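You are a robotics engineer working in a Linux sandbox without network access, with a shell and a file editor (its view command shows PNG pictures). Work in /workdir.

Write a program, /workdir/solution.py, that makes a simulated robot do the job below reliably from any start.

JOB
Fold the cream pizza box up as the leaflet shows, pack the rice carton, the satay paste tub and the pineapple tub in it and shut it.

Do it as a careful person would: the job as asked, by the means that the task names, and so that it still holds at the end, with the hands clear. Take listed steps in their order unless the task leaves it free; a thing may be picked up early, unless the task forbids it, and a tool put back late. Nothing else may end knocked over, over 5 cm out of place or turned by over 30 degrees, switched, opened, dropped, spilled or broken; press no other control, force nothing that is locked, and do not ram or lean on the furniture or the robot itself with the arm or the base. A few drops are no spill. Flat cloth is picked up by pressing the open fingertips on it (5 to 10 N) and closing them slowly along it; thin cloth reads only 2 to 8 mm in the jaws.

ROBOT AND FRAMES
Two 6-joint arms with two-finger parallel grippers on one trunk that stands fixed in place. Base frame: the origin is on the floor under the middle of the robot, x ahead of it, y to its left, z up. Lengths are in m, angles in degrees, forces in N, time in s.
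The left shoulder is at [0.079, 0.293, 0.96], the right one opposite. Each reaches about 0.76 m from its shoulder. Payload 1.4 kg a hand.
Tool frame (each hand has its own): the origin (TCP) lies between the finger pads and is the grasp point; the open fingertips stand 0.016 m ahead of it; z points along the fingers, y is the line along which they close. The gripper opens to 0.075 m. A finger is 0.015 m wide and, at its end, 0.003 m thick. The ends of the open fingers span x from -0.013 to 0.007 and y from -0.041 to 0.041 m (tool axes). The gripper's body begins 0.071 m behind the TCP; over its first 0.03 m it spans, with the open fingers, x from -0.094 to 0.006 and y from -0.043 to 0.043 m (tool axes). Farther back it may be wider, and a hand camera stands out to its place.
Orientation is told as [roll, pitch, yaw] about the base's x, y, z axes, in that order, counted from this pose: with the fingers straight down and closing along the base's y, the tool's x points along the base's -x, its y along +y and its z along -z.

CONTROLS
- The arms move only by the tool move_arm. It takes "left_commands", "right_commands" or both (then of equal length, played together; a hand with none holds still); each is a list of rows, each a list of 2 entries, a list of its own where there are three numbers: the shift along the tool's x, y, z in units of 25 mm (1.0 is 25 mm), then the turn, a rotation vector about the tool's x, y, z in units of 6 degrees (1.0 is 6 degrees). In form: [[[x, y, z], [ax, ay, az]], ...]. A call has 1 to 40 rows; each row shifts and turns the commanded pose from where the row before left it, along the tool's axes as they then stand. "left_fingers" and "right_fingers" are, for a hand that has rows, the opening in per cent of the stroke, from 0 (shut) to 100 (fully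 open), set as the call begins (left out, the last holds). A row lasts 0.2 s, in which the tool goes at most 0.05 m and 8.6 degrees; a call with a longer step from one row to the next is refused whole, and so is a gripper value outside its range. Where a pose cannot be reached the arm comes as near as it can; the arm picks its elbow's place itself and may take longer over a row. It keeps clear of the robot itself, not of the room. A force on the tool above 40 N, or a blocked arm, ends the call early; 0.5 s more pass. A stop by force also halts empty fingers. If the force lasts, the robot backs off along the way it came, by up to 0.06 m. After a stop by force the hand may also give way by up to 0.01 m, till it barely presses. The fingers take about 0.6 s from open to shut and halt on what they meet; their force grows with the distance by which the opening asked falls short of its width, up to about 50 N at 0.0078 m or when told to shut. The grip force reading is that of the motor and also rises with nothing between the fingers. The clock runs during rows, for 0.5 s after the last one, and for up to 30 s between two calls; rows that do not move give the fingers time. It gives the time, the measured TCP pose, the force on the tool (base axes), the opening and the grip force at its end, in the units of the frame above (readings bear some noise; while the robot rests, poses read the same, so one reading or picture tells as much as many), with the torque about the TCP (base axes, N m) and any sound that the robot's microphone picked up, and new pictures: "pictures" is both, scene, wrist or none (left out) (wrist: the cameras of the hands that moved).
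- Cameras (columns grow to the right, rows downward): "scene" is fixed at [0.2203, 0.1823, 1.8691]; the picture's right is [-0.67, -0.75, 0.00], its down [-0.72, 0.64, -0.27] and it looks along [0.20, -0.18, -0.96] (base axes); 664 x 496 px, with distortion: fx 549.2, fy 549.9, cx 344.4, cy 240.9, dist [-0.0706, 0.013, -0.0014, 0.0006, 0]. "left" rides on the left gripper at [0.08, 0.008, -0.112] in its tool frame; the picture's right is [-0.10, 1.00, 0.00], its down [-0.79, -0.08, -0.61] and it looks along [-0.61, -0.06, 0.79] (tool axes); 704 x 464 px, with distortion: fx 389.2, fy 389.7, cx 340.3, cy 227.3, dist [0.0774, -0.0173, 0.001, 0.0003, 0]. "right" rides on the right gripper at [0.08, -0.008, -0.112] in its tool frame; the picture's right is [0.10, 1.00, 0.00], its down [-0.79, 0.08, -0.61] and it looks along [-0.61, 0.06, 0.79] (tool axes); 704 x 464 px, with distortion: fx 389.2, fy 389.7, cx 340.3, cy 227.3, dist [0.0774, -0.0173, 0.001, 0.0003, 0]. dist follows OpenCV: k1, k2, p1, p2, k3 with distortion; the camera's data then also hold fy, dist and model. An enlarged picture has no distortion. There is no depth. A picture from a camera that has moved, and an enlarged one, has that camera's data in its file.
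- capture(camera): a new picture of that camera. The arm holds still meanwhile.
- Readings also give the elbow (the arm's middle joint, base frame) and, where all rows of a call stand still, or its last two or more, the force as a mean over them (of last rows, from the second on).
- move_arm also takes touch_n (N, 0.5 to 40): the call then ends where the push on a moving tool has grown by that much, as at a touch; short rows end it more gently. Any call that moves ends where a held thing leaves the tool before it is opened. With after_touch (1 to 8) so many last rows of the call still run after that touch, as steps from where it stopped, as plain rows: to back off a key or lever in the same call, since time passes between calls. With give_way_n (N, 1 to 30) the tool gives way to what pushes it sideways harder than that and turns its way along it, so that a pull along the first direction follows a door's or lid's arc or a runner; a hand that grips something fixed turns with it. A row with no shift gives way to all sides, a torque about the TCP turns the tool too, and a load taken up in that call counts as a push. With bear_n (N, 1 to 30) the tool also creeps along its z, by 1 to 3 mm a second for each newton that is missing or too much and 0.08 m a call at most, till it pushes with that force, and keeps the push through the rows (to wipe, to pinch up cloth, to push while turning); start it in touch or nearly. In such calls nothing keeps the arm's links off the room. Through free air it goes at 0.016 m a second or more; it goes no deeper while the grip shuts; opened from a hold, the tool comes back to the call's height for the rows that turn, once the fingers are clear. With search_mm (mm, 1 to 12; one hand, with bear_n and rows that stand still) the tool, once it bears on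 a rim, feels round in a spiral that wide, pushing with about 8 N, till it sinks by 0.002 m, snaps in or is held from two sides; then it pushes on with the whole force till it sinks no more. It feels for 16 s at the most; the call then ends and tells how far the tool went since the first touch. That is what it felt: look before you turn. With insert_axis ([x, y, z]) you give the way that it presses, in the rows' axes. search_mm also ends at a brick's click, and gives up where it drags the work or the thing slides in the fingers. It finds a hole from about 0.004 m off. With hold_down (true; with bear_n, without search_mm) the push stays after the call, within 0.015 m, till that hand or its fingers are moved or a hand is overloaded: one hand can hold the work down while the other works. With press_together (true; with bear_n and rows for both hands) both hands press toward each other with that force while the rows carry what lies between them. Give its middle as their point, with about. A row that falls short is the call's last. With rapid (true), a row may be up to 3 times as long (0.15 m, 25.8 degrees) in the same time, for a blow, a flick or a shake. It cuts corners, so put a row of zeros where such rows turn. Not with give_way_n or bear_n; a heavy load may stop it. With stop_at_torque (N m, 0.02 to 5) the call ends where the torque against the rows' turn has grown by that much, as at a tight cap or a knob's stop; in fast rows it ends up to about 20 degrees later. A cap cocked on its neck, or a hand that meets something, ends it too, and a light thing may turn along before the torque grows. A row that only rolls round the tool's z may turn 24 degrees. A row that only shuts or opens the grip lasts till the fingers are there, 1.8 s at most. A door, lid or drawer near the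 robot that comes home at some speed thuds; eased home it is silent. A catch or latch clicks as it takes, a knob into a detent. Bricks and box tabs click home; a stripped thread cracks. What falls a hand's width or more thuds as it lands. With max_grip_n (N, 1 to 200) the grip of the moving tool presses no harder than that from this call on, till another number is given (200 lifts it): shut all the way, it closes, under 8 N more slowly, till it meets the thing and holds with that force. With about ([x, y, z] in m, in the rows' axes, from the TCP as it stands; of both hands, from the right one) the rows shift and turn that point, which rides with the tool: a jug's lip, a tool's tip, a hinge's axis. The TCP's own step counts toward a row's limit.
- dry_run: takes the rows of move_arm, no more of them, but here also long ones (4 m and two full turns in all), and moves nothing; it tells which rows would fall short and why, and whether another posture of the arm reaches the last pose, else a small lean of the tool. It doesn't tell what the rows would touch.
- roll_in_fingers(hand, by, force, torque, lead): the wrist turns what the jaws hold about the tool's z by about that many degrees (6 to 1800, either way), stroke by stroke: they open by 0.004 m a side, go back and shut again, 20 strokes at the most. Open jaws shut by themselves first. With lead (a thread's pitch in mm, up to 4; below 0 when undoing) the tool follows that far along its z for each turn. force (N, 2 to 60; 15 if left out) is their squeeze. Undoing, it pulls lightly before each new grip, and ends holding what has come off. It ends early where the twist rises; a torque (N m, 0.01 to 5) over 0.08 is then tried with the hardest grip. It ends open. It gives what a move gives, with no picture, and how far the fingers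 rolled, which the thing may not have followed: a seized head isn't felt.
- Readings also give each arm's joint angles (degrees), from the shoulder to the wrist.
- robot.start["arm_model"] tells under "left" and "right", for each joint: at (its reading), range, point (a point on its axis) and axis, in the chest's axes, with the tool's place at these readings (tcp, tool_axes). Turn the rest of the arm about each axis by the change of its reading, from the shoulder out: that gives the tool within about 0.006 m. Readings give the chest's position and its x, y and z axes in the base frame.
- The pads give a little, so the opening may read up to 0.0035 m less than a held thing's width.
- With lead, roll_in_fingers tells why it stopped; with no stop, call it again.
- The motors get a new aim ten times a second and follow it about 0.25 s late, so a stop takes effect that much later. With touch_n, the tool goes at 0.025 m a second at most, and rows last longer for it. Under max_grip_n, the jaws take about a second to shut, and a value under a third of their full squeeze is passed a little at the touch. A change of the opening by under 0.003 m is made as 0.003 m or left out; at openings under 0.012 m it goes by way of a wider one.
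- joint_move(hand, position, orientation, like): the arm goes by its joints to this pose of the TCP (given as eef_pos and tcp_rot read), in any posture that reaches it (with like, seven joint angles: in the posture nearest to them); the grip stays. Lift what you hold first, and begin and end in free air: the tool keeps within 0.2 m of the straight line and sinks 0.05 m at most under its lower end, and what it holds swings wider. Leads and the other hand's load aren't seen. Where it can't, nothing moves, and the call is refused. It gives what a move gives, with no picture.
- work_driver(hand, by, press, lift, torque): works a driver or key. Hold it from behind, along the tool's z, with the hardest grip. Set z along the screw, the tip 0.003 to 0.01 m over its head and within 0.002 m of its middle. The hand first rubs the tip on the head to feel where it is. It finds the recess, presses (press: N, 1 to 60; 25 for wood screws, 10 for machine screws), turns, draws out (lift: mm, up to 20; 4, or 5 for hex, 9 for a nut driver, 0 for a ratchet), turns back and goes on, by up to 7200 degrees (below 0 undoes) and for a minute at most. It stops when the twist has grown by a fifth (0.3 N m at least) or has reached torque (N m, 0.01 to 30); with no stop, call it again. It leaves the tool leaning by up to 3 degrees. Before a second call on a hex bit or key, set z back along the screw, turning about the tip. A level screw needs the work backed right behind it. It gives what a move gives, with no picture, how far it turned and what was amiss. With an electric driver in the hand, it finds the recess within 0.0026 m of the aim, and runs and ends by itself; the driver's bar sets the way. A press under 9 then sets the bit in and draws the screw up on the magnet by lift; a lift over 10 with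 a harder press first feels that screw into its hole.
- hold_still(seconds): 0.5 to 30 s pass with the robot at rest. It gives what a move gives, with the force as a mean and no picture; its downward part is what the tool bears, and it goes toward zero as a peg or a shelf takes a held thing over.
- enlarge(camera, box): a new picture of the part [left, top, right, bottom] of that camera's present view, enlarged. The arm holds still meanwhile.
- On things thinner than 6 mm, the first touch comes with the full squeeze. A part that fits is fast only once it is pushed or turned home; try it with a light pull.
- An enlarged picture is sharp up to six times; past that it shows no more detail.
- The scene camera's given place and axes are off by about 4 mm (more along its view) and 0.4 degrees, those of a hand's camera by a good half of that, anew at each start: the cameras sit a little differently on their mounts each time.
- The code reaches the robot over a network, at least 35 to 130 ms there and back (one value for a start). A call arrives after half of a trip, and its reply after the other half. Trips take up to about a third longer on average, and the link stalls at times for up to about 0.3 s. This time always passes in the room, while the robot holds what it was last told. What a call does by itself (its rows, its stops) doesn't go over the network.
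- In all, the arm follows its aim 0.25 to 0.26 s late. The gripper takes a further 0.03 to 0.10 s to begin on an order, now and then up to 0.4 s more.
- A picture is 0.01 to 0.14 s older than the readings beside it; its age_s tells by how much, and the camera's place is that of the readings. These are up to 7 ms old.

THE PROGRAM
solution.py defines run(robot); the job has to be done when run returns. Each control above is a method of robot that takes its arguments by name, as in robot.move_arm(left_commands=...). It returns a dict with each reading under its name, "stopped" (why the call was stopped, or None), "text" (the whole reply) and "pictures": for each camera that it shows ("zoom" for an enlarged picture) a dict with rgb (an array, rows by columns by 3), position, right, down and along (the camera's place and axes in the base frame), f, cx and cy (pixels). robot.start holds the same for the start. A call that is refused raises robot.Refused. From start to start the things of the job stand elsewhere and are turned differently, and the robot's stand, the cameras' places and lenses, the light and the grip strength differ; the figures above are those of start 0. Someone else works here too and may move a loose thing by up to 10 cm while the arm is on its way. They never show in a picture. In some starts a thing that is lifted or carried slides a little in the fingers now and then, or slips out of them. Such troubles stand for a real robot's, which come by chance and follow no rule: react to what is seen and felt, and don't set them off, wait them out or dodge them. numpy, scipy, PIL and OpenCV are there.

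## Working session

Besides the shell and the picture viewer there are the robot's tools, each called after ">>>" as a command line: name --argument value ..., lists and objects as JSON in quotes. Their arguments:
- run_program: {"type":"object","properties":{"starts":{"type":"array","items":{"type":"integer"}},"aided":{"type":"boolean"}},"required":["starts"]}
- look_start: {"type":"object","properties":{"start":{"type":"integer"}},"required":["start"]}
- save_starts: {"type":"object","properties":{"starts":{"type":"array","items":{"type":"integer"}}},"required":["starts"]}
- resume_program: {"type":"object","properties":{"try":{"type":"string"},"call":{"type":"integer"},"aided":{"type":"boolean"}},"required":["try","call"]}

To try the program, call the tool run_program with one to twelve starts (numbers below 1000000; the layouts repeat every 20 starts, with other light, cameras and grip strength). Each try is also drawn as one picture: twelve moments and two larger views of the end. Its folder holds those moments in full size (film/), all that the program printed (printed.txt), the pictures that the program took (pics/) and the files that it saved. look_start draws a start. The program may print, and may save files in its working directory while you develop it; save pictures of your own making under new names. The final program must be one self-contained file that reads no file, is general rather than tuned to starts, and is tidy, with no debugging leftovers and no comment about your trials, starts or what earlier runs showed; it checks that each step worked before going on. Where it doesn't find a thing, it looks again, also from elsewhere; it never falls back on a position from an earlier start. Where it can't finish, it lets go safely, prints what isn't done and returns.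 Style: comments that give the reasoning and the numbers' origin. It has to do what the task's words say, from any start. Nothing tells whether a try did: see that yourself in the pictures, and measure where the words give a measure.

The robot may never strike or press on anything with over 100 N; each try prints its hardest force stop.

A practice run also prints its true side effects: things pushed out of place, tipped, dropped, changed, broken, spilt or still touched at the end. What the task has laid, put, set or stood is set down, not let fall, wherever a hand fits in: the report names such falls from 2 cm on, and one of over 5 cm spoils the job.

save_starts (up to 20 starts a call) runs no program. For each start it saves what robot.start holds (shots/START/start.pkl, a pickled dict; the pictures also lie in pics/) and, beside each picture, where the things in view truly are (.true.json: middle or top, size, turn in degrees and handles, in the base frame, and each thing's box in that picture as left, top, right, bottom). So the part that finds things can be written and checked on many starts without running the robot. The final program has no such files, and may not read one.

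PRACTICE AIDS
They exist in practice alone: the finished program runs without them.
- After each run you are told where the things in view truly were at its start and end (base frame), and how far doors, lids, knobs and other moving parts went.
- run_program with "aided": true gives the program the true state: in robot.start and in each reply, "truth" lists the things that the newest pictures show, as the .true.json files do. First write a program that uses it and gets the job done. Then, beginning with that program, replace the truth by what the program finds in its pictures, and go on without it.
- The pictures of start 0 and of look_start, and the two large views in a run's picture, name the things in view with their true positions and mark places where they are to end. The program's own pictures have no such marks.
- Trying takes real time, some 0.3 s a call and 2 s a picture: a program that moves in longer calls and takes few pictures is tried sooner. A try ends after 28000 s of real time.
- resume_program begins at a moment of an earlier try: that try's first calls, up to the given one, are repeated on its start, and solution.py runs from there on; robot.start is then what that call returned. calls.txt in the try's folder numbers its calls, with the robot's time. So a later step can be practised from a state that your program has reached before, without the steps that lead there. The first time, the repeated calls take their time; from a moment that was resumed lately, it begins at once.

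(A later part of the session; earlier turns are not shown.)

```bash
cd /workdir; cat src/a_base.py src/b_box.py
```

```text
"""Folds the pizza box, packs the rice kit in it and shuts it.

The order is the leaflet's: sides, ears, front wall, inner wall, back wall and lid, wings and flap; then the three
things go in and the lid comes down. Folded card springs back, so each crease is bent well past its angle while
the other hand holds the box. Before each step the box is measured with the cameras, and the step is repeated
if the pictures afterwards show that it fell short.

Units: the base frame is in m; places on the box (its "flat" and "box" frames) are in mm; angles are in degrees.
"""
import re
from contextlib import contextmanager

import cv2
import numpy as np
from scipy.optimize import least_squares
from scipy.sparse.csgraph import dijkstra
from scipy.spatial import ConvexHull, cKDTree
from scipy.spatial.transform import Rotation

A = np.array
X, Y, UP = np.eye(3)
TABLE = 0.74                # height of the table top, m


class Setback(Exception):
    """A step did not go as meant; it may be tried again after a new look."""


class LostHold(Setback):
    """What the fingers held has left them."""


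class NoWay(Setback):
    """The arms cannot do a step where the box now lies."""


class GiveUp(Exception):
    """The job cannot be finished."""


# ---------------------------------------------------------------------------------------------------- geometry

def sind(a):
    return np.sin(np.radians(a))


def cosd(a):
    return np.cos(np.radians(a))


def dot(a, b):
    return (a * b).sum(-1)


def col(a):
    return np.asarray(a)[..., None]


def norm(v):
    return np.linalg.norm(v, axis=-1)


def unit(v):
    return v / col(norm(v))


def apply(R, v):
    return (R @ col(v))[..., 0]


def heading(a):
    """Level unit vector at this angle from x."""
    return np.stack([cosd(a), sind(a), 0 * sind(a)], -1)


def turn(axis, angle=1.0):
    """Rotation matrices about unit axes (or by rotation vectors, in degrees)."""
    v = np.asarray(axis, float) * col(angle)
    return Rotation.from_rotvec(v.reshape(-1, 3), degrees=True).as_matrix().reshape(v.shape + (3,))


def turned(R, Q):
    """Rotation vector from R to Q, in R's axes."""
    return Rotation.from_matrix(R.T @ Q).as_rotvec(degrees=True)


def axes(z, x):
    """Tool axes with the fingers along z and the camera's side toward x."""
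    z = unit(z)
    x = unit(x - z * col(dot(x, z)))
    return np.stack([x, np.cross(z + 0 * x, x), z + 0 * x], -1)


def grid(*values):
    """All combinations of the values, one array for each."""
    return [g.ravel().astype(float) for g in np.meshgrid(*values, indexing='ij')]


def steps(a, b, most):
    """From a to b in equal steps no longer than most."""
    return np.linspace(a, b, int(abs(b - a) / most) + 2)


def thinned(points, cell):
    return points[np.unique((points / cell).round().astype(int), axis=0, return_index=True)[1]]


def segment_gap(a0, a1, b0, b1):
    """Least distance between the segments a0-a1 and b0-b1."""
    u, v, r = a1 - a0, b1 - b0, a0 - b0
    uu, vv, uv, ur, vr = dot(u, u) + 1e-12, dot(v, v) + 1e-12, dot(u, v), dot(u, r), dot(v, r)
    s = np.clip((uv * vr - ur * vv) / (uu * vv - uv * uv + 1e-14), 0, 1)
    t = np.clip((uv * s + vr) / vv, 0, 1)
    s = np.clip((uv * t - ur) / uu, 0, 1)
    return norm(r + u * col(s) - v * col(t))


class Frame:
    """Where the box lies: origin under the middle of its base, x across, y toward the lid.

    With a tilt it stands on the foot of its front wall, the back raised; x and y still name the untilted place.
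    """

    def __init__(self, x, y, yaw, tilt=0.0):
        self.place = A([x, y, yaw, tilt], float)
        level = turn(UP, yaw)
        self.R = level @ turn(X, tilt)
        self.origin = A([x, y, TABLE]) + (level - self.R) @ A([0, -0.088, 0])
        self.ex, self.ey, self.ez = self.R.T

    def at(self, *mm):
        """Base frame point(s) for box coordinates: at(x, y, z) or at(array)."""
        return self.origin + A(mm if len(mm) > 1 else mm[0], float) @ self.R.T / 1000

    def local(self, p):
        return (p - self.origin) @ self.R * 1000

    def moved(self, dx=0.0, dy=0.0, dyaw=0.0):
        return Frame(*(self.place + [dx, dy, dyaw, 0]))


# -------------------------------------------------------------------------------------------------- kinematics
# Closed-form model of the arms, with the lengths that robot.start["arm_model"] gives. It is needed to weigh
# thousands of hand postures at once, and to turn a wanted force into a command.

SIDE = {'left': 1, 'right': -1}
UPPER_ARM, FOREARM, WRIST, HAND, HAND_OFFSET, ELBOW_KINK = 0.264, 0.2522, 0.074, 0.1665, 0.0437, 13.76
Q_MIN, Q_MAX = A([-148, -88, 2, -88, 2, -118]), A([173, 118, 175, 88, 178, 118])    # 2 degrees inside the ranges
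STIFFNESS = A([80, 80, 80, 10, 10, 10.])    # N m/rad by which each joint pulls toward its command
DOWN = np.diag([-1., 1, -1])                # the tool's axes at roll, pitch and yaw 0
TIP = A([0, 0, 0.016])                      # the shut fingertips in the tool frame


def shoulder(side):
    return A([0.06, 0.3 * side, 0.96])


def ik(side, p, R):
    """Joint angles for tool poses, and the margin to the nearest limit (degrees; 2.5 mm of reach count as one)."""
    x, z = R[..., 0], R[..., 2]
    w = p - HAND_OFFSET * x - HAND * z - shoulder(side)
    swing = np.degrees(np.arctan2(w[..., 1], w[..., 0]))
    out = heading(swing)
    bend = np.degrees(np.arcsin(np.clip(dot(z, np.cross(UP, out)), -1, 1)))
    pitch = np.degrees(np.arctan2(dot(z, out), -z[..., 2]))
    ahead = col(cosd(pitch)) * out + col(sind(pitch)) * UP
    far, high = dot(w, out) - WRIST * sind(pitch) - 0.02, w[..., 2] + WRIST * cosd(pitch)
    spare = UPPER_ARM + FOREARM - np.hypot(far, high)
    span = UPPER_ARM + FOREARM - np.maximum(spare, 1e-6)
    opening = np.arccos(np.clip((UPPER_ARM ** 2 + span ** 2 - FOREARM ** 2) / (2 * UPPER_ARM * span), -1, 1))
    upper = 90 - np.degrees(np.arctan2(high, far) + opening)
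    fore = np.degrees(np.arctan2(far - UPPER_ARM * sind(upper), high - UPPER_ARM * cosd(upper))) % 360 + ELBOW_KINK
    roll = np.degrees(np.arctan2(dot(np.cross(ahead, x), z), -dot(ahead, x)))
    q = np.stack([-side * swing, upper, fore - upper, 180 - pitch - fore, 90 + side * bend, side * roll], -1)
    return q, np.minimum(np.minimum(q - Q_MIN, Q_MAX - q).min(-1), spare * 400)


class Posture:
    """The links of an arm at joint angles q (any number of them): tool pose p, R, Jacobian J and link frames."""

    def __init__(self, side, q):
        out = heading(-side * q[..., 0])
        across = np.cross(UP, out)
        upper, fore, wrist = (col(sind(a)) * out + col(cosd(a)) * UP for a in
                              (q[..., 1], q[..., 1] + q[..., 2] - ELBOW_KINK, q[..., 1:4].sum(-1)))
        j2 = shoulder(side) + 0.02 * out
        j3 = j2 + UPPER_ARM * upper
        j4 = j3 + FOREARM * fore
        j5 = j4 + WRIST * wrist
        ahead = np.cross(wrist, across)
        z = col(sind(q[..., 4])) * wrist - side * col(cosd(q[..., 4])) * across
        x = -col(cosd(q[..., 5])) * ahead + side * col(sind(q[..., 5])) * np.cross(z, ahead)
        self.p, self.R = j5 + HAND_OFFSET * x + HAND * z, axes(z, x)
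        joints = ((-side * UP, shoulder(side)), (across, j2), (across, j3), (across, j4), (side * ahead, j5),
                  (-side * z, j5))
        self.J = np.stack([np.concatenate([np.cross(a, self.p - o), a + 0 * z], -1) for a, o in joints], -1)
        self.links = [(j4, fore, np.cross(across, fore)), (j5, wrist, -ahead), (j5, z, -ahead), (self.p, z, x),
                      (j3, upper, across)]

    def torques(self, force, tip):
        """Joint torques with which the tool point tip pushes with this force."""
        force = force + 0 * self.p
        wrench = np.concatenate([force, np.cross(apply(self.R, tip), force)], -1)
        return apply(np.swapaxes(self.J, -1, -2), wrench)

    def pull(self, force, tip):
        """How far the joints' commands must lie beyond this posture for that push."""
        return np.degrees(self.torques(force, tip) / STIFFNESS)

    def capsules(self, gap):
        """End points of the capsules that stand for the arm, shape (..., capsule, 2, 3)."""
        origins = np.stack([o for o, _, _ in self.links], -2)[..., CAPSULE_LINK, :]
        frames = np.stack([axes(z, x) for _, z, x in self.links], -3)[..., CAPSULE_LINK, :, :]
        ends = CAPSULE_ENDS + (CAPSULE_JAW * gap / 2)[:, None, None] * Y
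        return (ends @ np.swapaxes(frames, -1, -2) + origins[..., None, :]).astype(np.float32)


def _capsules():
    """Link, jaw, two ends and radius (mm), measured in pictures of the arm and with dry_run."""
    rows = [(4, 0, (0, 0, -264), (0, 0, 0), 38), (0, 0, (-35, -35, -250), (-15, 7, -35), 35),
            (0, 0, (0, -9, 9), (-5, 11, 7), 39), (1, 0, (-5, 21, -54), (-15, -9, -24), 28),
            (1, 0, (-72, 0, -1), (8, 0, -2), 33), (2, 0, (0, 0, 0), (0, 0, 60), 30),
            (3, 0, (-44, -44, -96), (-44, 44, -96), 3), (3, 0, (-21, 0, -134), (79, 0, -118), 6),
            (3, 0, (86, 0, -110), (97, 0, -124), 12), (3, 0, (-91, -46, -83), (-91, 46, -83), 3),
            (3, 0, (-4, -45, -77), (-4, 45, -77), 3)]
    for s in (-1, 1):
        rows += [(3, 0, (-91, 46 * s, -83), (-4, 45 * s, -77), 3), (3, s, (8, 2 * s, 18), (-3, 16 * s, -48), 2),
                 (3, s, (-3, 4 * s, 14), (-88, 11 * s, -48), 2), (3, s, (13, 29 * s, -43), (-96, 24 * s, -53), 2),
                 (3, s, (0, 3 * s, 14), (-96, 24 * s, -53), 2), (3, s, (5, 3 * s, 14), (10, 27 * s, -45), 2)]
    link, jaw, a, b, radius = (A(c) for c in zip(*rows))
    return link, jaw, np.stack([a, b], 1) / 1000, radius / 1000


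CAPSULE_LINK, CAPSULE_JAW, CAPSULE_ENDS, CAPSULE_RADIUS = _capsules()
OUTER = CAPSULE_LINK % 4 > 0                # wrist and hand: the parts that come near the table and the trunk
CAMERA = 8                                  # the capsule round the hand's camera

_COUNTS = (norm(np.diff(CAPSULE_ENDS, axis=1)[:, 0]) / np.maximum(CAPSULE_RADIUS, 0.03)).astype(int) + 2
BEAD_CAPSULE, BEAD_SHARE = np.repeat(np.arange(len(_COUNTS)), _COUNTS), np.hstack([np.linspace(0, 1, n) for n in _COUNTS])
BEAD_RADIUS = CAPSULE_RADIUS[BEAD_CAPSULE]


def beads(capsules):
    """The capsules as rows of balls, for distances to things of any shape."""
    a, b = capsules[..., BEAD_CAPSULE, 0, :], capsules[..., BEAD_CAPSULE, 1, :]
    return a + (b - a) * col(BEAD_SHARE)


def arms_gap(a, b):
    """Least distance between two arms, given as capsules."""
    d = segment_gap(a[..., :, None, 0, :], a[..., :, None, 1, :], b[..., None, :, 0, :], b[..., None, :, 1, :])
    return (d - CAPSULE_RADIUS[:, None] - CAPSULE_RADIUS).min((-1, -2))


def body_gap(capsules):
    """Distance of wrist and hand from the trunk's plate and the arms' feet, and of the camera from its own upper arm.
    At nil, move_arm would stop them."""
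    x, y, z = np.moveaxis(capsules[..., OUTER, :, :], -1, 0)
    plate = np.hypot(np.maximum(x - 0.163, 0), np.maximum(z - 0.865, 0))
    foot = np.hypot(np.maximum(np.hypot(x - 0.06, abs(y) - 0.3) - 0.125, 0), np.maximum(z - 1.0, 0))
    own = segment_gap(*(capsules[..., k, end, :] for k in (0, CAMERA) for end in (0, 1))) - CAPSULE_RADIUS[[0, CAMERA]].sum()
    return np.minimum((np.minimum(plate, foot) - col(CAPSULE_RADIUS[OUTER])).min((-1, -2)), own)


def block(x, y, z):
    return np.stack(grid(x, y, z), -1)


# The hand as convex pieces (tool frame, mm). A finger is a wedge that widens away from the camera's side.
FINGER = A([(6, 0, 16), (-6, 0, 16), (6, 3, 16), (-6, 3, 16), (7, 0, -52), (7, 25, -52), (-94, 0, -35),
            (-94, 0, -52), (-94, 20, -35), (-94, 25, -52)], float)
PALM = [block((-94, 6), (-43, 43), (-55, -101)), block((-76, -12), (-32, 32), (-101, -200)),
        block((68, 102), (-22, 22), (-100, -138)), block((-20, 70), (-9, 9), (-114, -142))]
FINGER_FACES, *PALM_FACES = (np.unique(ConvexHull(v / 1000).equations.round(6), axis=0).astype(np.float32)
                             for v in [FINGER] + PALM)
HAND_CORNERS = np.vstack([block((-94,), (-24, 24), (-36,)), block((7,), (-26, 26), (-48,)),
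                          block((-94, 6), (-43, 43), (-60,)), block((100,), (-21, 21), (-105, -135))]) / 1000


def hand_gap(p, R, gap, points, tip=None, spare=0.0):
    """Least distance from the hand, at each pose, to the points; those within spare of tip may touch a finger."""
    v = ((points - p[..., None, :]) @ R).astype(np.float32)

    def outside(faces, v):
        return (v @ faces[:, :3].T + faces[:, 3]).max(-1)

    mirrored = v.copy()
    mirrored[..., 1] = abs(v[..., 1]) - gap / 2
    finger = outside(FINGER_FACES, mirrored)
    if spare:
        finger = np.where(norm(v - tip[..., None, :]) < spare, 1, finger)
    return np.min([finger] + [outside(faces, v) for faces in PALM_FACES], 0).min(-1, initial=1)


# ----------------------------------------------------------------------------------------------------- the box
# The blank's die line, measured in enlarged pictures (mm, flat frame). "-" is the side at x < 0.

CARD = 3.0                  # thickness, mm
WALL = 45.0                 # from a wall's crease to its top, mm


class Panel:
    """One flat piece of the blank: it turns about axis through pivot, and folds up for angles above 0."""

    def __init__(self, parent, pivot, axis, outline):
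        self.parent, self.pivot, self.axis, self.outline = parent, A([*pivot, CARD / 2]), axis, A(outline, float)
        along = unit(np.roll(self.outline, -1, 0) - self.outline)
        self.normals = np.c_[along[:, 1], -along[:, 0]]
        self.offsets = dot(self.normals, self.outline)
        low, high = self.outline.min(0), self.outline.max(0)
        inner = np.stack(grid(*(np.arange(a + 3.5, b, 8) for a, b in zip(low, high))), -1)
        self.inner = inner[self.depth(inner) > 0]
        rim = [np.linspace(a, b, int(norm(b - a) / 4) + 1, endpoint=False)
               for a, b in zip(self.outline, np.roll(self.outline, -1, 0))]
        points = np.vstack([self.inner] + rim)
        self.points = np.c_[points, np.full(len(points), CARD / 2)]

    def depth(self, flat):
        """How far these points lie inside the outline (below 0: outside)."""
        return (self.offsets - flat[..., :2] @ self.normals.T).min(-1)


def _panels():
    def mirrored(half):
        return half + [(-x, y) for x, y in half[::-1]]

    panels = {
        'base': Panel(None, (0, 0), X, mirrored([(81.5, -86.5), (81.5, 86.5)])),
        'front': Panel('base', (0, -86.5), -X, mirrored([(83, -131.5), (83, -92), (81.5, -86.5)])),
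        'top': Panel('front', (0, -131.5), -X, mirrored([(78.7, -138.5), (78.7, -131.5)])),
        'inner': Panel('top', (0, -138.5), -X, mirrored([(75.8, -181.5), (78.7, -138.5)])),
        'back': Panel('base', (0, 86.5), X, mirrored([(81.5, 86.5), (81.5, 131.5)])),
        'lid': Panel('back', (0, 131.5), X, mirrored([(77.5, 131.5), (77.5, 294.6)])),
        'flap': Panel('lid', (0, 294.6), X, mirrored([(72, 294.6), (60.5, 331)]))}
    for s, mark in ((-1, '-'), (1, '+')):
        def sided(points):
            return [(s * x, y) for x, y in points][::s]

        panels['side' + mark] = Panel('base', (s * 81.5, 0), -s * Y, sided(
            [(81.5, -83.5), (126.3, -83.5), (126.3, 83.5), (81.5, 83.5)]))
        panels['front ear' + mark] = Panel('side' + mark, (0, -83.3), -X, sided(
            [(84.5, -142), (115, -142), (124.7, -122), (124.7, -83.5), (84.5, -83.5)]))
        panels['back ear' + mark] = Panel('side' + mark, (0, 83.3), X, sided(
            [(84.5, 83.5), (124.7, 83.5), (124.7, 115.5), (115, 135.3), (84.5, 135.3)]))
        panels['wing' + mark] = Panel('lid', (s * 77, 0), -s * Y, sided(
            [(77, 138), (84.5, 139.3), (92, 144.3), (99, 152.5), (106.5, 164.3), (113.7, 178.7), (113.7, 273),
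             (77, 286.7)]))
    return panels


PANELS = _panels()
CREASES = list(PANELS)[1:]
MARK = {-1: '-', 1: '+'}


def family(name):
    """A panel and all that hang on it."""
    return [name] + [n for child, panel in PANELS.items() if panel.parent == name for n in family(child)]


def apart_from(*names):
    return [n for n in PANELS if not any(n in family(name) for name in names)]


class Box:
    """The box at one moment: its frame and the angle of each crease."""

    def __init__(self, frame, angles=None):
        self.frame, self.angles, self._placed = frame, {**dict.fromkeys(CREASES, 0.0), **(angles or {})}, {}

    def __getitem__(self, crease):
        return self.angles[crease]

    def bent(self, angles):
        return Box(self.frame, {**self.angles, **angles})

    def put(self, frame):
        return Box(frame, self.angles)

    def placed(self, name):
        """Axes and origin of the flat frame as it rides on this panel. Angles may be arrays: many boxes at once."""
        if name not in self._placed:
            panel = PANELS[name]
            if panel.parent:
                R, o = self.placed(panel.parent)
                Q = turn(panel.axis, self.angles[name])
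                self._placed[name] = R @ Q, o + apply(R, panel.pivot - Q @ panel.pivot) / 1000
            else:
                self._placed[name] = self.frame.R, self.frame.origin
        return self._placed[name]

    def along(self, name, direction):
        return apply(self.placed(name)[0], np.asarray(direction, float))

    def at(self, name, flat):
        """Where a point of a panel is; flat z runs from 0 on the outer face to CARD on the inner one."""
        return self.placed(name)[1] + self.along(name, flat) / 1000

    def cloud(self, names=PANELS):
        return np.vstack([self.at(n, PANELS[n].points) for n in names])

    def raised(self, names=PANELS):
        """The points that stand higher than flat card: what a hand could run into."""
        points = self.cloud(names)
        return thinned(points[points[:, 2] > TABLE + 0.005], 0.005)

    def solids(self):
        return [self.at(n, np.c_[p.outline, np.full(len(p.outline), CARD / 2)]) for n, p in PANELS.items()]

    def hides(self, eye, points, names=PANELS):
        """Whether one of these panels lies between the eye and each point; card within 2 mm of a point is its own."""
        hidden = np.zeros(points.shape[:-1], bool)
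        for name in names:
            R, o = self.placed(name)
            a, b = (eye - o) @ R * 1000 - UP * CARD / 2, (points - o) @ R * 1000 - UP * CARD / 2
            behind = (a[..., 2] * b[..., 2] < 0) & (abs(b[..., 2]) > 2)
            a, b = np.broadcast_to(a, b.shape)[behind], b[behind]
            hidden[behind] |= PANELS[name].depth(a + (b - a) * col(a[:, 2] / (a[:, 2] - b[:, 2]))) > -1
        return hidden


def _edges():
    """For each panel, points 4 mm apart on its cut edges and on its own crease, the direction from each into the
    panel, and which of them are on the crease. Slits, and the inner wall's two tabs, are left out."""
    edges = {}
    for name in CREASES:
        panel, rows = PANELS[name], []
        for a, b, n in zip(panel.outline, np.roll(panel.outline, -1, 0), panel.normals):
            count = int(norm(b - a) / 4)
            for p in a + (b - a) * col((np.arange(count) + 0.5) / max(count, 1)):
                crease = norm(np.cross(A([*p, CARD / 2]) - panel.pivot, panel.axis)) < 0.6
                slit = any(other.depth(p + n * d) > 0 for other in PANELS.values() for d in (1, 2.5, 4))
                if crease or not (slit or (p[1] < -181 and 25 < abs(p[0]) < 65)):
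                    rows.append((*p, CARD / 2, *-n, 0, crease))
        edges[name] = A(rows)[:, :3], A(rows)[:, 3:6], A(rows)[:, 6] > 0
    return edges


EDGES = _edges()
```

```bash
cd /workdir; cat src/c_arm.py src/g_route.py
```

```text
# ---------------------------------------------------------------------------------------------------- the arms

STROKE = 0.075              # the gripper's full opening, m
YIELD = 0.0006              # m/N by which a loaded fingertip trails even its reading, as the hand's camera shows
FARTHEST = 0.105            # m; a command that lies 0.11 m from the arm is taken for a blockage
NO_FORCE = np.zeros(3)


class Aim:
    """A true pose of the tool, and the force with which its point tip is to push there."""

    def __init__(self, p, R, force=NO_FORCE, tip=TIP):
        self.p, self.R, self.force, self.tip = p, R, force, tip

    @classmethod
    def at(cls, point, R, force=NO_FORCE, tip=TIP):
        """The pose that puts tip at this point."""
        return cls(point - apply(R, tip), R, force, tip)

    @property
    def point(self):
        return self.p + apply(self.R, self.tip)

    def off(self, shift=0.0, force=NO_FORCE):
        """The same posture, shifted, with another force (none if left out)."""
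        return Aim(self.p + shift, self.R, force, self.tip)

    def back(self, distance):
        """Drawn back along the fingers."""
        return self.off(-self.R[..., 2] * distance)


def bend(q, side, errors):
    """True minus read joint angles: a zero error for each joint, and a sag in step with the hand's weight on it."""
    return errors[:6] + errors[6:12] * Posture(side, q).torques(-10 * UP, A([-0.044, 0, -0.1]))


def line(start, end, step, swing=8.3):
    """Poses from start (left out) to end, at most step and swing apart."""
    (p, R), (q, Q) = start, end
    w = turned(R, Q)
    n = int(max(norm(q - p) / step, norm(w) / swing)) + 1
    return [(p + (q - p) * k / n, R @ turn(w * k / n)) for k in range(1, n + 1)]


class Arm:
    """One arm, led in true coordinates. It has no force sensor, but its joints are springs of known stiffness, so a
    push is made by commanding a pose beyond the contact."""

    def __init__(self, rig, name):
        self.rig, self.name, self.side = rig, name, SIDE[name]
        self.errors = np.zeros(18)      # see bend(); the last six are those of the camera's mount
        self.trim = np.zeros(6)         # what the joints' friction asks for at present
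        self.command, self.in_step = self.read_pose(), False
        self.aim, self.busy = Aim(*self.command), False     # busy: it holds something and has to stay

    @property
    def other(self):
        return self.rig.right if self is self.rig.left else self.rig.left

    def read(self, what):
        return np.asarray(self.rig.reply[f'{self.name}_{what}'])

    def read_pose(self):
        return self.read('eef_pos'), Rotation.from_euler('xyz', self.read('tcp_rot'), degrees=True).as_matrix() @ DOWN

    def joints(self):
        """The true joint angles."""
        q = ik(self.side, *self.read_pose())[0]
        return q + bend(q, self.side, self.errors)

    def now(self):
        posture = Posture(self.side, self.joints())
        return Aim(posture.p, posture.R, tip=self.aim.tip)

    def bodies(self):
        """Capsules of the arm as it stands and as it is commanded: move_arm keeps clear of both."""
        q = A([self.joints(), ik(self.side, *self.command)[0]])
        return Posture(self.side, q).capsules(self.read('finger_gap'))

    def as_read(self, q):
        return q - bend(q, self.side, self.errors)

    def order(self, aim):
        """The pose to command for an aim."""
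        q = ik(self.side, aim.p, aim.R)[0]
        q = self.as_read(q) + self.trim + Posture(self.side, q).pull(aim.force, aim.tip)
        posture = Posture(self.side, np.clip(q, Q_MIN - 1.5, Q_MAX + 1.5))
        return posture.p, posture.R

    def move(self, *aims, opening=None, step=0.03, rest=0, **options):
        self.rig.move({self: aims}, {} if opening is None else {self: opening}, step, rest, **options)

    def grip(self, opening, aim=None, rest=3, **options):
        """Sets the fingers and returns the opening reached. Card that yields between them is told as a lost hold
        and ends the call; that is no mishap here, so the call is made again."""
        for _ in range(4):
            try:
                self.move(aim or self.aim, opening=opening, step=0.01, rest=rest, **options)
                break
            except LostHold:
                if self.other.busy:
                    self.other.move(self.other.aim, step=0.02)
        return float(self.read('finger_gap'))

    def settle(self, rounds=2, within=0.0008):
        """In free air: takes out what friction has left between the aim and the arm."""
        for _ in range(rounds):
            now = self.now()
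            if norm(now.point - self.aim.point) < within and norm(turned(now.R, self.aim.R)) < 0.7:
                break
            self.trim = np.clip(self.trim + 0.8 * (ik(self.side, self.aim.p, self.aim.R)[0] - self.joints()), -2, 2)
            self.move(self.aim)

    def lead(self, aims, within=0.003, tries=3, most=14.0):
        """Through aims against a resistance that is only roughly known: at each, the command is advanced by what the
        tip still lacks, as long as the push stays under most (N). Returns what it lacks at the last."""
        resting = self.trim
        for aim in aims:
            aim = aim.off(aim.force * YIELD, aim.force)
            q = ik(self.side, aim.p, aim.R)[0]
            posture = Posture(self.side, q)
            for _ in range(tries):
                while norm(self.order(aim)[0] - self.read('eef_pos')) > FARTHEST and norm(self.trim) > 0.5:
                    self.trim = 0.9 * self.trim
                self.move(aim, step=0.02)
                trim = self.trim + 0.7 * (q - self.joints())
                torques = STIFFNESS * np.radians(trim + posture.pull(aim.force, aim.tip))
                if norm(np.linalg.solve(posture.J.T, torques)[:3]) < max(most, norm(aim.force) + 3):
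                    self.trim = trim
                lack = norm(self.now().point - aim.point)
                if lack < within:
                    break
        self.trim = resting
        return lack

    def get_in_step(self):
        """Rows are relative, so the commanded pose has to be known exactly; joint_move sets it outright."""
        p, R = self.command
        q = np.insert(ik(self.side, p, R)[0], 2, 0)
        rot = Rotation.from_matrix(R @ DOWN).as_euler('xyz', degrees=True)
        self.rig.reply = self.rig.robot.joint_move(hand=self.name, position=p.tolist(), orientation=rot.tolist(),
                                                   like=q.tolist())
        self.in_step = True


class Rig:
    """The robot: both arms, the last reply and what the microphone has heard."""

    def __init__(self, robot):
        self.robot, self.reply, self.clicks = robot, robot.start, 0
        self.left, self.right = self.arms = Arm(self, 'left'), Arm(self, 'right')

    def move(self, ways, openings, step=0.03, rest=0, **options):
        """Leads one arm or both through their aims, and lets rest more rows pass there."""
        poses = {}
        for arm, aims in ways.items():
            poses[arm] = [arm.command]
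            for aim in aims:
                poses[arm] += line(poses[arm][-1], arm.order(aim), step)
            arm.aim = aims[-1]
        for arm, opening in openings.items():
            options[arm.name + '_fingers'] = float(np.clip(opening / STROKE * 100, 0, 100))
        count = max(len(p) for p in poses.values()) - 1 + rest
        for first in range(0, count, 40):
            self._play({arm: (p + p[-1:] * count)[first + 1:min(first + 40, count) + 1] for arm, p in poses.items()},
                       options)

    def _play(self, poses, options):
        rows = {arm.name + '_commands': [[((q - p) @ R / 0.025).tolist(), (turned(R, Q) / 6).tolist()]
                                         for (p, R), (q, Q) in zip([arm.command] + way, way)]
                for arm, way in poses.items()}
        self.reply = self.robot.move_arm(**rows, **options)
        text, stopped = self.reply['text'], self.reply['stopped']
        self.clicks += sum(row.count('click') for row in text.splitlines() if row.startswith('heard'))
        for arm, way in poses.items():
            arm.command = way[-1]
            arm.in_step &= arm.name + ' hand out of reach' not in text
        if stopped:     # a stop takes the push off both arms
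            for arm in self.arms:
                arm.command, arm.in_step = arm.read_pose(), False
            raise (LostHold if 'left the tool' in stopped else Setback)(stopped)
        for way, angle in re.findall(r'short by ([\d.]+) m and ([\d.]+) degrees', text):
            if float(way) > 0.005 or float(angle) > 4:      # less than that is within the joints' give
                raise Setback('an arm fell short of its way')

    def wait(self, seconds):
        self.reply = self.robot.hold_still(seconds=seconds)



# ------------------------------------------------------------------------------------------ ways through the air

ROOMY = 0.03                # m kept from everything on a fast move: the arm trails and sags by a centimetre or two
PACE = A([6, 6, 7, 7.5, 7.5, 7.5])      # about how far each joint turns in a row, degrees
NO_LOAD = np.zeros((0, 3))


class Space:
    """What one arm has to keep clear of, with its fingers at this opening and these points (tool frame) in them."""

    def __init__(self, arm, room, box, opening, load=NO_LOAD):
        self.arm, self.room, self.opening, self.load = arm, room, opening, load
        self.other = arm.other.bodies()
        self.card = cKDTree(box.raised() if box else NO_LOAD)

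    def measure(self, q):
        """At each posture, the clearance from the room, the other arm and the robot's body (which move_arm guards
        itself, so that half of the margin will do), and the beads that stand for the arm."""
        posture = Posture(self.arm.side, q)
        capsules = posture.capsules(self.opening)
        points = np.concatenate([beads(capsules), posture.p[:, None] + self.load @ np.swapaxes(posture.R, 1, 2)], 1)
        gap = np.min([self.room.gap(points), points[..., 2] - TABLE - CARD / 1000,
                      self.card.query(points, distance_upper_bound=0.1)[0]], 0)
        gap = (gap - np.r_[BEAD_RADIUS, np.zeros(len(self.load))]).min(1)
        body = 2 * body_gap(Posture(self.arm.side, self.arm.as_read(q)).capsules(self.opening))
        sound = abs(ik(self.arm.side, posture.p, posture.R)[0] - q).max(1) < 1      # not folded back over the shoulder
        return np.c_[gap, arms_gap(capsules[:, None], self.other).min(1), np.where(sound, body, -1)], points

    def route(self, start, goal, rng):
        """Corners of the quickest clear way in joint space, or None. Near its ends it may be as tight as they are."""
        ends = A([start, goal])
        end_gaps, end_points = self.measure(ends)

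        def clear(q):
            gaps, points = self.measure(q)
            away = norm(points[:, None] - end_points).max(-1)
            return (gaps > np.minimum((end_gaps - 0.003 + 0.15 * col(away)).min(1), ROOMY)).all(1)

        at = Posture(self.arm.side, ends)
        near = [at.p + UP * up - at.R[..., 2] * back for up, back in ((0.05, 0), (0.11, 0), (0, 0.06), (0.05, 0.06))]
        near, margin = ik(self.arm.side, np.vstack(near), np.tile(at.R, (4, 1, 1)))
        spread = rng.normal(size=(150, 6)) * [25, 20, 25, 25, 20, 30] * rng.random((150, 1)) * 1.5
        loose = np.clip(start + (goal - start) * rng.random((150, 1)) + [0, -8, -4, 8, 0, 0] + spread, Q_MIN, Q_MAX)
        loose = loose[Posture(self.arm.side, loose).R[:, 2, 2] < (-0.7 if len(self.load) else -0.2)]
        nodes = np.vstack([near[margin > 0], loose])
        nodes = np.vstack([ends, nodes[clear(nodes)][:45]])
        cost, checked = (abs(nodes[:, None] - nodes) / PACE).max(-1) + 1.5, set()
        for _ in range(250):
            total, before = dijkstra(cost, indices=1, return_predecessors=True)
            if np.isinf(total[0]):
                break
            path = [0]
            while path[-1] != 1:
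                path.append(before[path[-1]])
            for i, j in zip(path, path[1:]):
                if (i, j) not in checked and not clear(np.linspace(nodes[i], nodes[j], int(cost[i, j] * 2.5))).all():
                    cost[i, j] = cost[j, i] = np.inf
                    break
                checked.add((i, j))
            else:
                return nodes[path]
        return None


def paced(side, corners):
    """Aims along these corners, each a little less than a row's limit (50 mm, 8.6 degrees) from the last."""
    aims = []
    for a, b in zip(corners, corners[1:]):
        fine = Posture(side, np.linspace(a, b, 60))
        swing = np.degrees(Rotation.from_matrix(np.swapaxes(fine.R[:-1], 1, 2) @ fine.R[1:]).magnitude())
        rows = np.r_[0, np.maximum(norm(np.diff(fine.p, axis=0)) / 0.044, swing / 7.8).cumsum()]
        share = np.interp(np.linspace(0, rows[-1], int(rows[-1]) + 2)[1:], rows, np.linspace(0, 1, 60))
        taken = Posture(side, a + (b - a) * col(share))
        aims += map(Aim, taken.p, taken.R)
    return aims


WORKPLACE = Frame(0.39, 0.08, 0)       # about where the work is done


def rest_aim(side, eye):
    """High and out to the arm's own side, as far as it takes to leave the scene camera a free view of the work."""
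    swings = np.arange(30, 111, 10) * side
    p, R = shoulder(side) + 0.22 * heading(swings) + 0.03 * UP, turn(UP, swings) @ turn(Y, -15) @ DOWN
    a, b = np.moveaxis(Posture(side, ik(side, p, R)[0]).capsules(STROKE)[:, None], -2, 0)
    hidden = (segment_gap(a, b, Box(WORKPLACE).cloud()[::40, None], eye) < CAPSULE_RADIUS + 0.02).any(-1)
    best = hidden.mean(1).round(1).argmin()
    return Aim(p[best], R[best])
```

```bash
cd /workdir; cat src/h_bench.py src/i_ways.py
```

```text
# ------------------------------------------------------------------------------------------ moving and looking

class Bench:
    """The robot with all that it knows: the room, the box and its own errors."""

    def __init__(self, robot):
        self.rig, self.room, self.box = Rig(robot), Room(), None
        self.left, self.right = self.arms = self.rig.arms
        self.rng = np.random.default_rng(0)
        self.scene, self.scene_errors = Camera.told(robot.start['pictures']['scene']), np.zeros(6)
        self.rests = {arm: rest_aim(arm.side, self.scene.position) for arm in self.arms}
        self.tints, self.sightings = {}, []
        self.grip = self.held_at = self.load = None     # how and where the tray is held; the item being carried
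        self.mounts = {arm: carried(Camera.told(robot.start['pictures'][arm.name]), arm.read_pose(),
                                    (np.zeros(3), np.eye(3))) for arm in self.arms}
        self.fingers = {arm: mount.cover(hand_solids(np.zeros(3), np.eye(3), STROKE), 10)
                        for arm, mount in self.mounts.items()}

    def go(self, arm, aim, opening, load=NO_LOAD):
        """Takes an arm through the air to an aim, and checks that it has arrived."""
        for last_try in (False, True):
            if not arm.in_step:
                arm.get_in_step()
            corners = self.route(arm, ik(arm.side, aim.p, aim.R)[0], opening, load)
            arm.trim = np.zeros(6)
            try:
                arm.move(*paced(arm.side, corners)[:-1], aim, opening=None if len(load) else opening, step=0.049)
                now = arm.now()
                if norm(now.p - aim.p) < 0.02 and norm(turned(now.R, aim.R)) < 5:
                    return
                arm.in_step = False
                raise Setback(f'the {arm.name} arm has not arrived')
            except Setback:
                if last_try or self.rig.reply['stopped']:
                    raise

    def route(self, arm, goal, opening, load):
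        """A clear way for an arm; the other one, if idle and in the way, is sent to rest."""
        for last_try in (arm.other.busy, True):
            space = Space(arm, self.room, self.box, opening, load)
            if last_try or arms_gap(Posture(arm.side, goal).capsules(opening), space.other).min() > ROOMY:
                corners = space.route(np.clip(arm.joints(), Q_MIN, Q_MAX), goal, self.rng)
                if corners is not None:
                    return corners
            if last_try:
                raise Setback(f'no clear way for the {arm.name} arm')
            with self.staying(arm):
                self.rest(arm.other)

    def rest(self, arm):
        self.go(arm, self.rests[arm], STROKE)

    @staticmethod
    @contextmanager
    def staying(arm):
        was, arm.busy = arm.busy, True
        try:
            yield
        finally:
            arm.busy = was

    def take(self, arm=None, of=None):
        """A picture from an arm's camera, or from the scene camera, enlarged to the points of."""
        name, robot = arm.name if arm else 'scene', self.rig.robot
        if of is None:
            picture = robot.capture(camera=name)['pictures'][name]
        else:
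            pixels, size = self.scene.nudged(self.scene_errors).project(of), self.scene.size
            half = size * min(((np.ptp(pixels, axis=0) + 40) / size).max(), 1) / 2
            middle = np.clip((pixels.min(0) + pixels.max(0)) / 2, half, size - half)
            part = np.r_[middle - half, middle + half].astype(int).tolist()
            picture = robot.enlarge(camera=name, box=part)['pictures']['zoom']
        shot, solids = Shot(picture, arm), [TRUNK]
        for each in self.arms:
            posture, gap = Posture(each.side, each.joints()), each.read('finger_gap')
            solids += hand_solids(posture.p, posture.R, gap, 1 if each is arm else len(PALM))
            solids += [(ends[:, None] + radius * block(*[(-1, 1)] * 3)).reshape(-1, 3) for ends, radius, link in
                       zip(posture.capsules(gap), CAPSULE_RADIUS, CAPSULE_LINK) if link != 3 and each is not arm]
        view = View(shot.camera(arm.errors if arm else self.scene_errors), solids, self.tints.get(name))
        view.shot, self.tints[name] = shot, view.tint
        return view

    def viewpoints(self, arm, points, reach=(0.2, 0.4), height=0.0):
        """Clear postures from which the arm's camera sees the points; how well (to 1); where the camera then is."""
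        a, b, c, d, e, f = self.rng.random((6, 2500))
        mount, steep = self.mounts[arm], col(35 + 53 * a)
        sight = heading(360 * b) * cosd(steep) - UP * sind(steep)
        eye = points.mean(0) - sight * col(np.interp(c, (0, 1), reach))
        # The fingers hide the picture's lower part, so the middle of the points is put above that of the picture.
        R = axes(sight, heading(360 * d)) @ turn(np.c_[-22 * e, 30 * f - 15, 0 * e]) @ mount.R.T
        p = eye - R @ mount.position
        q, margin = ik(arm.side, p, R)
        keep = (margin > 8) & (p[:, 2] > TABLE + height) & (R[:, 2, 2] < -0.3)
        p, R, q, eye = p[keep], R[keep], q[keep], eye[keep]
        keep = Space(arm, self.room, self.box, STROKE).measure(q)[0].min(1) > ROOMY + 0.005
        p, R, q, eye = p[keep], R[keep], q[keep], eye[keep]
        points = points[::len(points) // 60 + 1]
        pixels, rays = mount.project((points - p[:, None]) @ R), points - eye[:, None]
        column, row = np.moveaxis(np.clip(pixels.astype(int), 0, mount.size - 1), -1, 0)
        seen = mount.sees(pixels, 15) & ~self.fingers[arm][row, column] & (unit(rays)[..., 2] < -0.4)
        if self.box:
            seen &= ~self.box.hides(eye[:, None], points + 0 * rays)
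        return q, (seen * np.minimum(0.28 / norm(rays), 1)).mean(1), eye

    def visit(self, arm, q):
        posture = Posture(arm.side, q)
        self.go(arm, Aim(posture.p, posture.R), STROKE)
        return self.take(arm)

    def glance(self, arm, points, unlike=(), **options):
        """A picture of the points from a good place close by, not in the scene camera's way nor like these views."""
        q, worth, eye = self.viewpoints(arm, points, **options)
        if not len(q):
            return self.take(arm)
        middle, arm_beads = points.mean(0), beads(Posture(arm.side, q).capsules(STROKE))
        in_the_way = segment_gap(arm_beads, arm_beads, middle, self.scene.position).min(1)
        worth = worth - 0.008 * (abs(q - arm.joints()) / PACE).max(1) - 1.5 * np.maximum(0.14 - in_the_way, 0)
        for view in unlike:
            worth -= 0.5 * np.maximum(1 - norm(unit(eye - middle) - unit(view.camera.position - middle)) / 0.7, 0)
        return self.visit(arm, q[worth.argmax()])

    def tour(self, arm, points, count):
        """Pictures of the points from postures as unlike each other as may be."""
        q, worth, _ = self.viewpoints(arm, points, (0.22, 0.5), 0.11)
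        good = np.argsort(-worth)[:max(30, (worth > 0.6 * worth.max(initial=0)).sum())]
        chosen = list(good[:1])
        while 0 < len(chosen) < count:
            unlike = norm((q[good, None] - q[chosen]) / [30, 30, 30, 30, 25, 70]).min(1)
            chosen.append(good[np.argmax(unlike * worth[good])])
        views = []
        while chosen:
            chosen.sort(key=lambda k: -(abs(q[k] - arm.joints()) / PACE).max())
            views.append(self.visit(arm, q[chosen.pop()]))
        return views

    def find_blank(self):
        """Searches the table for the flat blank: with the scene camera, and with the hands' if that leaves doubt."""
        for arm in sorted(self.arms, key=lambda arm: -arm.side * arm.command[0][1]):
            self.rest(arm)
        views = [self.take()]
        for arm in (self.left, self.right, self.left, None):
            box, score = seek_box(views, Box(WORKPLACE), 180, 0.45)
            if score > 0.6 or not arm:      # a blank in full view scores 0.8, other light things under 0.5
                break
            area = WORKPLACE.at(block((-100, 0, 100), 80 + 120 * arm.side + A([-120, 0, 120]), (0,)))
            views.append(self.glance(arm, area, views[1:], reach=(0.35, 0.5), height=0.15))
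        self.box = blank_in(views[0], box)

    def calibrate(self, count, rough):
        """Both arms tour the flat blank; the errors are then fitted to these and all earlier sightings of it."""
        rim = np.vstack([self.box.at(name, flat[~crease]) for name, (flat, _, crease) in EDGES.items()])
        for arm in self.arms:
            self.rest(arm)
        views = [self.take(of=rim)]
        for arm in self.arms:
            views += self.tour(arm, rim, count)
            self.rest(arm)
        views.append(self.take(of=rim))
        before, after = (blank_in(view, seek_box([view], self.box, 21, 0.12)[0]) for view in (views[0], views[-1]))
        if norm(before.cloud() - after.cloud()).max() > 0.005:
            raise Setback('the blank was moved while it was being measured')
        for first in (rough, False):
            found = [(view.shot, self.box.frame, sight_blank(view, self.box, first)) for view in views]
            found = [(shot, frame, *sight) for shot, frame, sight in found if sight]
            if min(sum(sighting[0].arm is arm for sighting in found) for arm in self.arms) < count / 2:
                raise Setback('the hands do not see the blank where it was thought to be')
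            errors, frames = fit_errors(self.rig, self.sightings + found)
            self.box = Box(frames[-1])
            for view in views:
                view.camera = view.shot.camera(errors[view.shot.arm])
        self.left.errors, self.right.errors, self.scene_errors = errors[self.left], errors[self.right], errors[None]
        self.sightings += found
        return views

    def find_room(self, views):
        for attempt in range(4):
            missing = self.room.survey(views, self.box)
            if attempt and not missing:
                break
            board = self.room.board or Frame(0.42, -0.2, 0)
            views.append(self.glance(self.right, board.at(block((-70, 0, 70), (-120, -60, 0, 60, 120), (30,))), views[-1:]))
        else:
            raise GiveUp('finding the ' + ' and '.join(missing))
        for item in self.room.items:
            item.frame = self.room.board
            if not any(self.spot(item, view, 0.2) for view in views[::-1][:3]):
                item.frame = None

    def spot(self, item, view, within):
        score, frame = item.seek(view, item.frame.origin, within, item.foot)
        if score > 0.5:
            item.frame = frame
        return score > 0.5

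    def find(self, item):
        raise GiveUp('finding the ' + item.name)

    def confirm(self, arm):
        views = [self.take(arm), self.take(of=self.box.cloud())]

    def views_of(self, box, names):
        """Pictures of the named panels: two from the hands that are free, and the scene camera's."""
        points = np.vstack([box.at(name, EDGES[name][0]) for name in names])
        free, views = [arm for arm in self.arms if not arm.busy], []
        free.sort(key=lambda arm: -arm.now().point[2])
        for arm in (free * 2)[:2]:
            views.append(self.glance(arm, points, views))
        return views + [self.take(of=box.cloud())]

    def look(self, *doubts):
        self.box = self.box.bent({name: values[1] for doubt in doubts for name, values in doubt.items()})
        named = [name for doubt in doubts for name in doubt]
        names = list(dict.fromkeys([m for name in named for m in family(name)] * 1 + ['side-', 'side+', 'front', 'back']))
        self.box = self.track(self.views_of(self.box, names if named else CREASES), self.box, doubts)

    def track(self, views, box, doubts):
        return box

    def look_afresh(self):
        self.look()


# ------------------------------------------------------------------------------------ choosing hands and postures
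# Each step says where a fingertip has to go and how hard it has to push. Which hand does it, and how that hand is
# turned, is chosen among some thousand candidates, since two hands at one small box leave little room.

def upright_hands(frame, leans, towards, spins, places=(0,)):
    """Tool axes with the camera's side toward spin, leaned toward a direction; with the lean and place of each."""
    lean, toward, spin, place = grid(leans, towards, spins, places)
    keep = (lean > 0) | (toward == towards[0])
    lean, toward, spin, place = lean[keep], toward[keep] + frame.place[2], spin[keep] + frame.place[2], place[keep]
    return turn(heading(toward + 90), lean) @ axes(-UP, heading(spin)), lean, place.astype(int)


class Pads:
    """Candidate postures in which one finger's pad faces along the level direction d.

    tilt: how far the fingers point along d; lean: how far the hand leans aside, camera low; place: a free number.
    """

    def __init__(self, d, opening, tilts, leans, places=(0,), sides=(-1, 1)):
        self.tilt, self.lean, side, self.place = grid(tilts, leans, sides, places)
        z, x = d * col(sind(self.tilt)) - UP * col(cosd(self.tilt)), col(side) * np.cross(UP, d)
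        c, s = col(cosd(self.lean)), col(sind(self.lean))
        self.R = axes(z * c - x * s, x * c + z * s)
        self.tip = np.c_[0.005 * np.sign(self.lean), -np.sign(self.R[:, :, 1] @ d) * opening / 2, 0.015 + 0 * side]


class Way:
    """One arm's part in a step: it comes through the air to hover, works through the aims and ends at exit."""

    def __init__(self, arm, opening, aims, cost):
        self.arm, self.opening, self.cost = arm, opening, cost
        self.hover, *self.aims, self.exit = aims


class Ways:
    """Of the candidates (first axis) for leading the tool point tip through points (second axis), those that the arm
    can go, cheapest first.

    It begins at enter from the first point, and ends at leave[1] from point number leave[0]. card: points of the
    box that the hand has to keep clear of, except within spare of the tip. but: an item that it may touch.
    """

    def __init__(self, arm, room, R, tip, points, forces, cost, opening=0.0, enter=0.03 * UP, leave=(0, 0.03 * UP),
                 card=NO_LOAD, spare=0.0, clear=0.003, but=None):
        shape = len(R), points.shape[-2], 3
        rows = np.r_[0, :shape[1], leave[0]]
        R = np.broadcast_to(R if R.ndim == 4 else R[:, None], shape + (3,))[:, rows]
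        tip, points, forces = (np.broadcast_to(v, shape)[:, rows] for v in (tip[..., None, :], points, forces))
        points[:, 0] += enter
        points[:, -1] += leave[1]
        forces[:, [0, -1]] = 0
        p = points - apply(R, tip)
        q, margin = ik(arm.side, p, R)
        low = (p[..., 2:] + R[..., 2, :] @ HAND_CORNERS.T).min((1, 2)) - TABLE
        i = np.flatnonzero((margin.min(1) > 5) & (low > 0.012))
        posture = Posture(arm.side, q[i])
        pushed = arm.as_read(q[i]) + posture.pull(forces[i], tip[i])
        beyond = Posture(arm.side, pushed)
        margin = np.minimum(margin[i], np.minimum(pushed - Q_MIN, Q_MAX - pushed).min(-1) + 3).min(1)
        offset = norm(beyond.p - p[i]).max(1)
        bodies = np.stack([posture.capsules(opening), beyond.capsules(opening)], 1)
        cost = (cost + np.zeros(len(p)))[i] + 0.3 * np.maximum(15 - margin, 0) + 30 * offset
        k = np.flatnonzero((margin > 5) & (offset < FARTHEST) & (body_gap(bodies).min((1, 2)) > 0.003))
        k = k[np.argsort(cost[k])][:1200]
        k = k[(room.gap(beads(bodies[k, 0]), but) - BEAD_RADIUS).min((1, 2)) > 0.004]
        for part in np.array_split(card[np.argsort(-card[:, 2])], len(card) // 150 + 1):
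            for j in range(1, shape[1] + 1):
                at = i[k], j
                k = k[hand_gap(p[at], R[at], opening, part, tip[at], spare) > clear]
        self.arm, self.opening, self.cost, self.bodies = arm, opening, cost[k], bodies[k]
        self.poses = [v[i[k]] for v in (p, R, forces, tip)]

    def __getitem__(self, k):
        return Way(self.arm, self.opening, [Aim(*v) for v in zip(*(v[k] for v in self.poses))], self.cost[k])


def pair(options, together=False):
    """The cheapest two ways, one for each arm, that keep apart: by 12 mm if possible.

    The second arm stands at its one aim while the first works, unless they move together.
    """
    best, found = 40, None
    for first, second in options:
        last = first.bodies.shape[2] - 1
        rows = sorted(range(last + 1), key=lambda j: j not in (last - 1, last // 2))
        checks = [(kind, j, j if together else 1) for j in rows for kind in (0, 1)] + [(0, last, -1)]
        for w, own in enumerate(first.cost[:20]):
            left, gap = np.arange(len(second.cost)), np.ones(len(second.cost))
            for kind, j, k in checks + [(None,) * 3]:
                cost = own + second.cost[left] + 1000 * np.maximum(0.012 - gap, 0)
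                keep = (cost < best) & (gap > 0.002)
                left, gap, cost = left[keep], gap[keep], cost[keep]
                if not len(left):
                    break
                if kind is None:
                    best, found = cost.min(), (first[w], second[left[cost.argmin()]])
                    found[0].cost = best
                else:
                    gap = np.minimum(gap, arms_gap(second.bodies[left, kind, k], first.bodies[w, kind, j]))
    if not found:
        raise NoWay('the two hands find no room')
    return found


def cheapest(*options):
    options = [ways for ways in options if len(ways.cost)]
    if not options:
        raise NoWay('no posture reaches')
    return min(options, key=lambda ways: ways.cost[0])[0]


def holds(arm, room, frame, spots, force, card, leans=(0, 15, 30, 45)):
    """Ways to hold the box down with shut fingertips at one of the spots: x, y (mm) and a cost."""
    R, lean, place = upright_hands(frame, leans, range(0, 360, 45), range(0, 360, 30), range(len(spots)))
    x, y, cost = A(spots, float)[place].T
    return Ways(arm, room, R, TIP, frame.at(np.c_[x, y, CARD + 0 * x])[:, None], force, cost + 0.02 * lean,
                card=thinned(card[card[:, 2] > TABLE + 0.005], 0.006), clear=0.005)


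@contextmanager
def held_down(bench, hold):
    """One hand presses the box on the table for as long as the other works."""
    arm, aim = hold.arm, hold.aims[0]
    bench.go(arm, hold.hover, 0.0)
    bench.confirm(arm)
    arm.move(aim.off(0.008 * UP))
    arm.settle()
    arm.move(aim.off(), aim.off(force=-5 * UP), step=0.004)
    arm.move(aim, step=0.01)
    with bench.staying(arm):
        yield
    arm.move(aim.off(force=-2 * UP), hold.exit, step=0.012)


def catch_edge(bench, way, out, flat):
    """Sets a fingertip down beside a cut edge, on the table if the card lies flat, and brings its pad to bear on it."""
    arm, aim, down = way.arm, way.aims[0], -2.0 * UP * flat
    bench.go(arm, way.hover, way.opening)
    arm.move(aim.off(BESIDE * out + 0.008 * UP))
    arm.settle()
    arm.move(aim.off(BESIDE * out), aim.off(BESIDE * out, down), step=0.003)
    arm.move(aim.off(force=aim.force + down), step=0.004)


def ease_back(way, to, out):
    """Lets the card spring back slowly as far as aim number to, and leaves it sideways."""
    aims = [aim.off(force=aim.force / 2) for aim in way.aims[:to:-1]]
    way.arm.move(*aims, way.aims[to].off(AWAY * out), way.exit, step=0.02)


BESIDE, AWAY = 0.009, 0.018     # m from an edge at which a finger comes down and goes up: over twice the aiming error
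LEANS = (0, 15, 30, 42)
```

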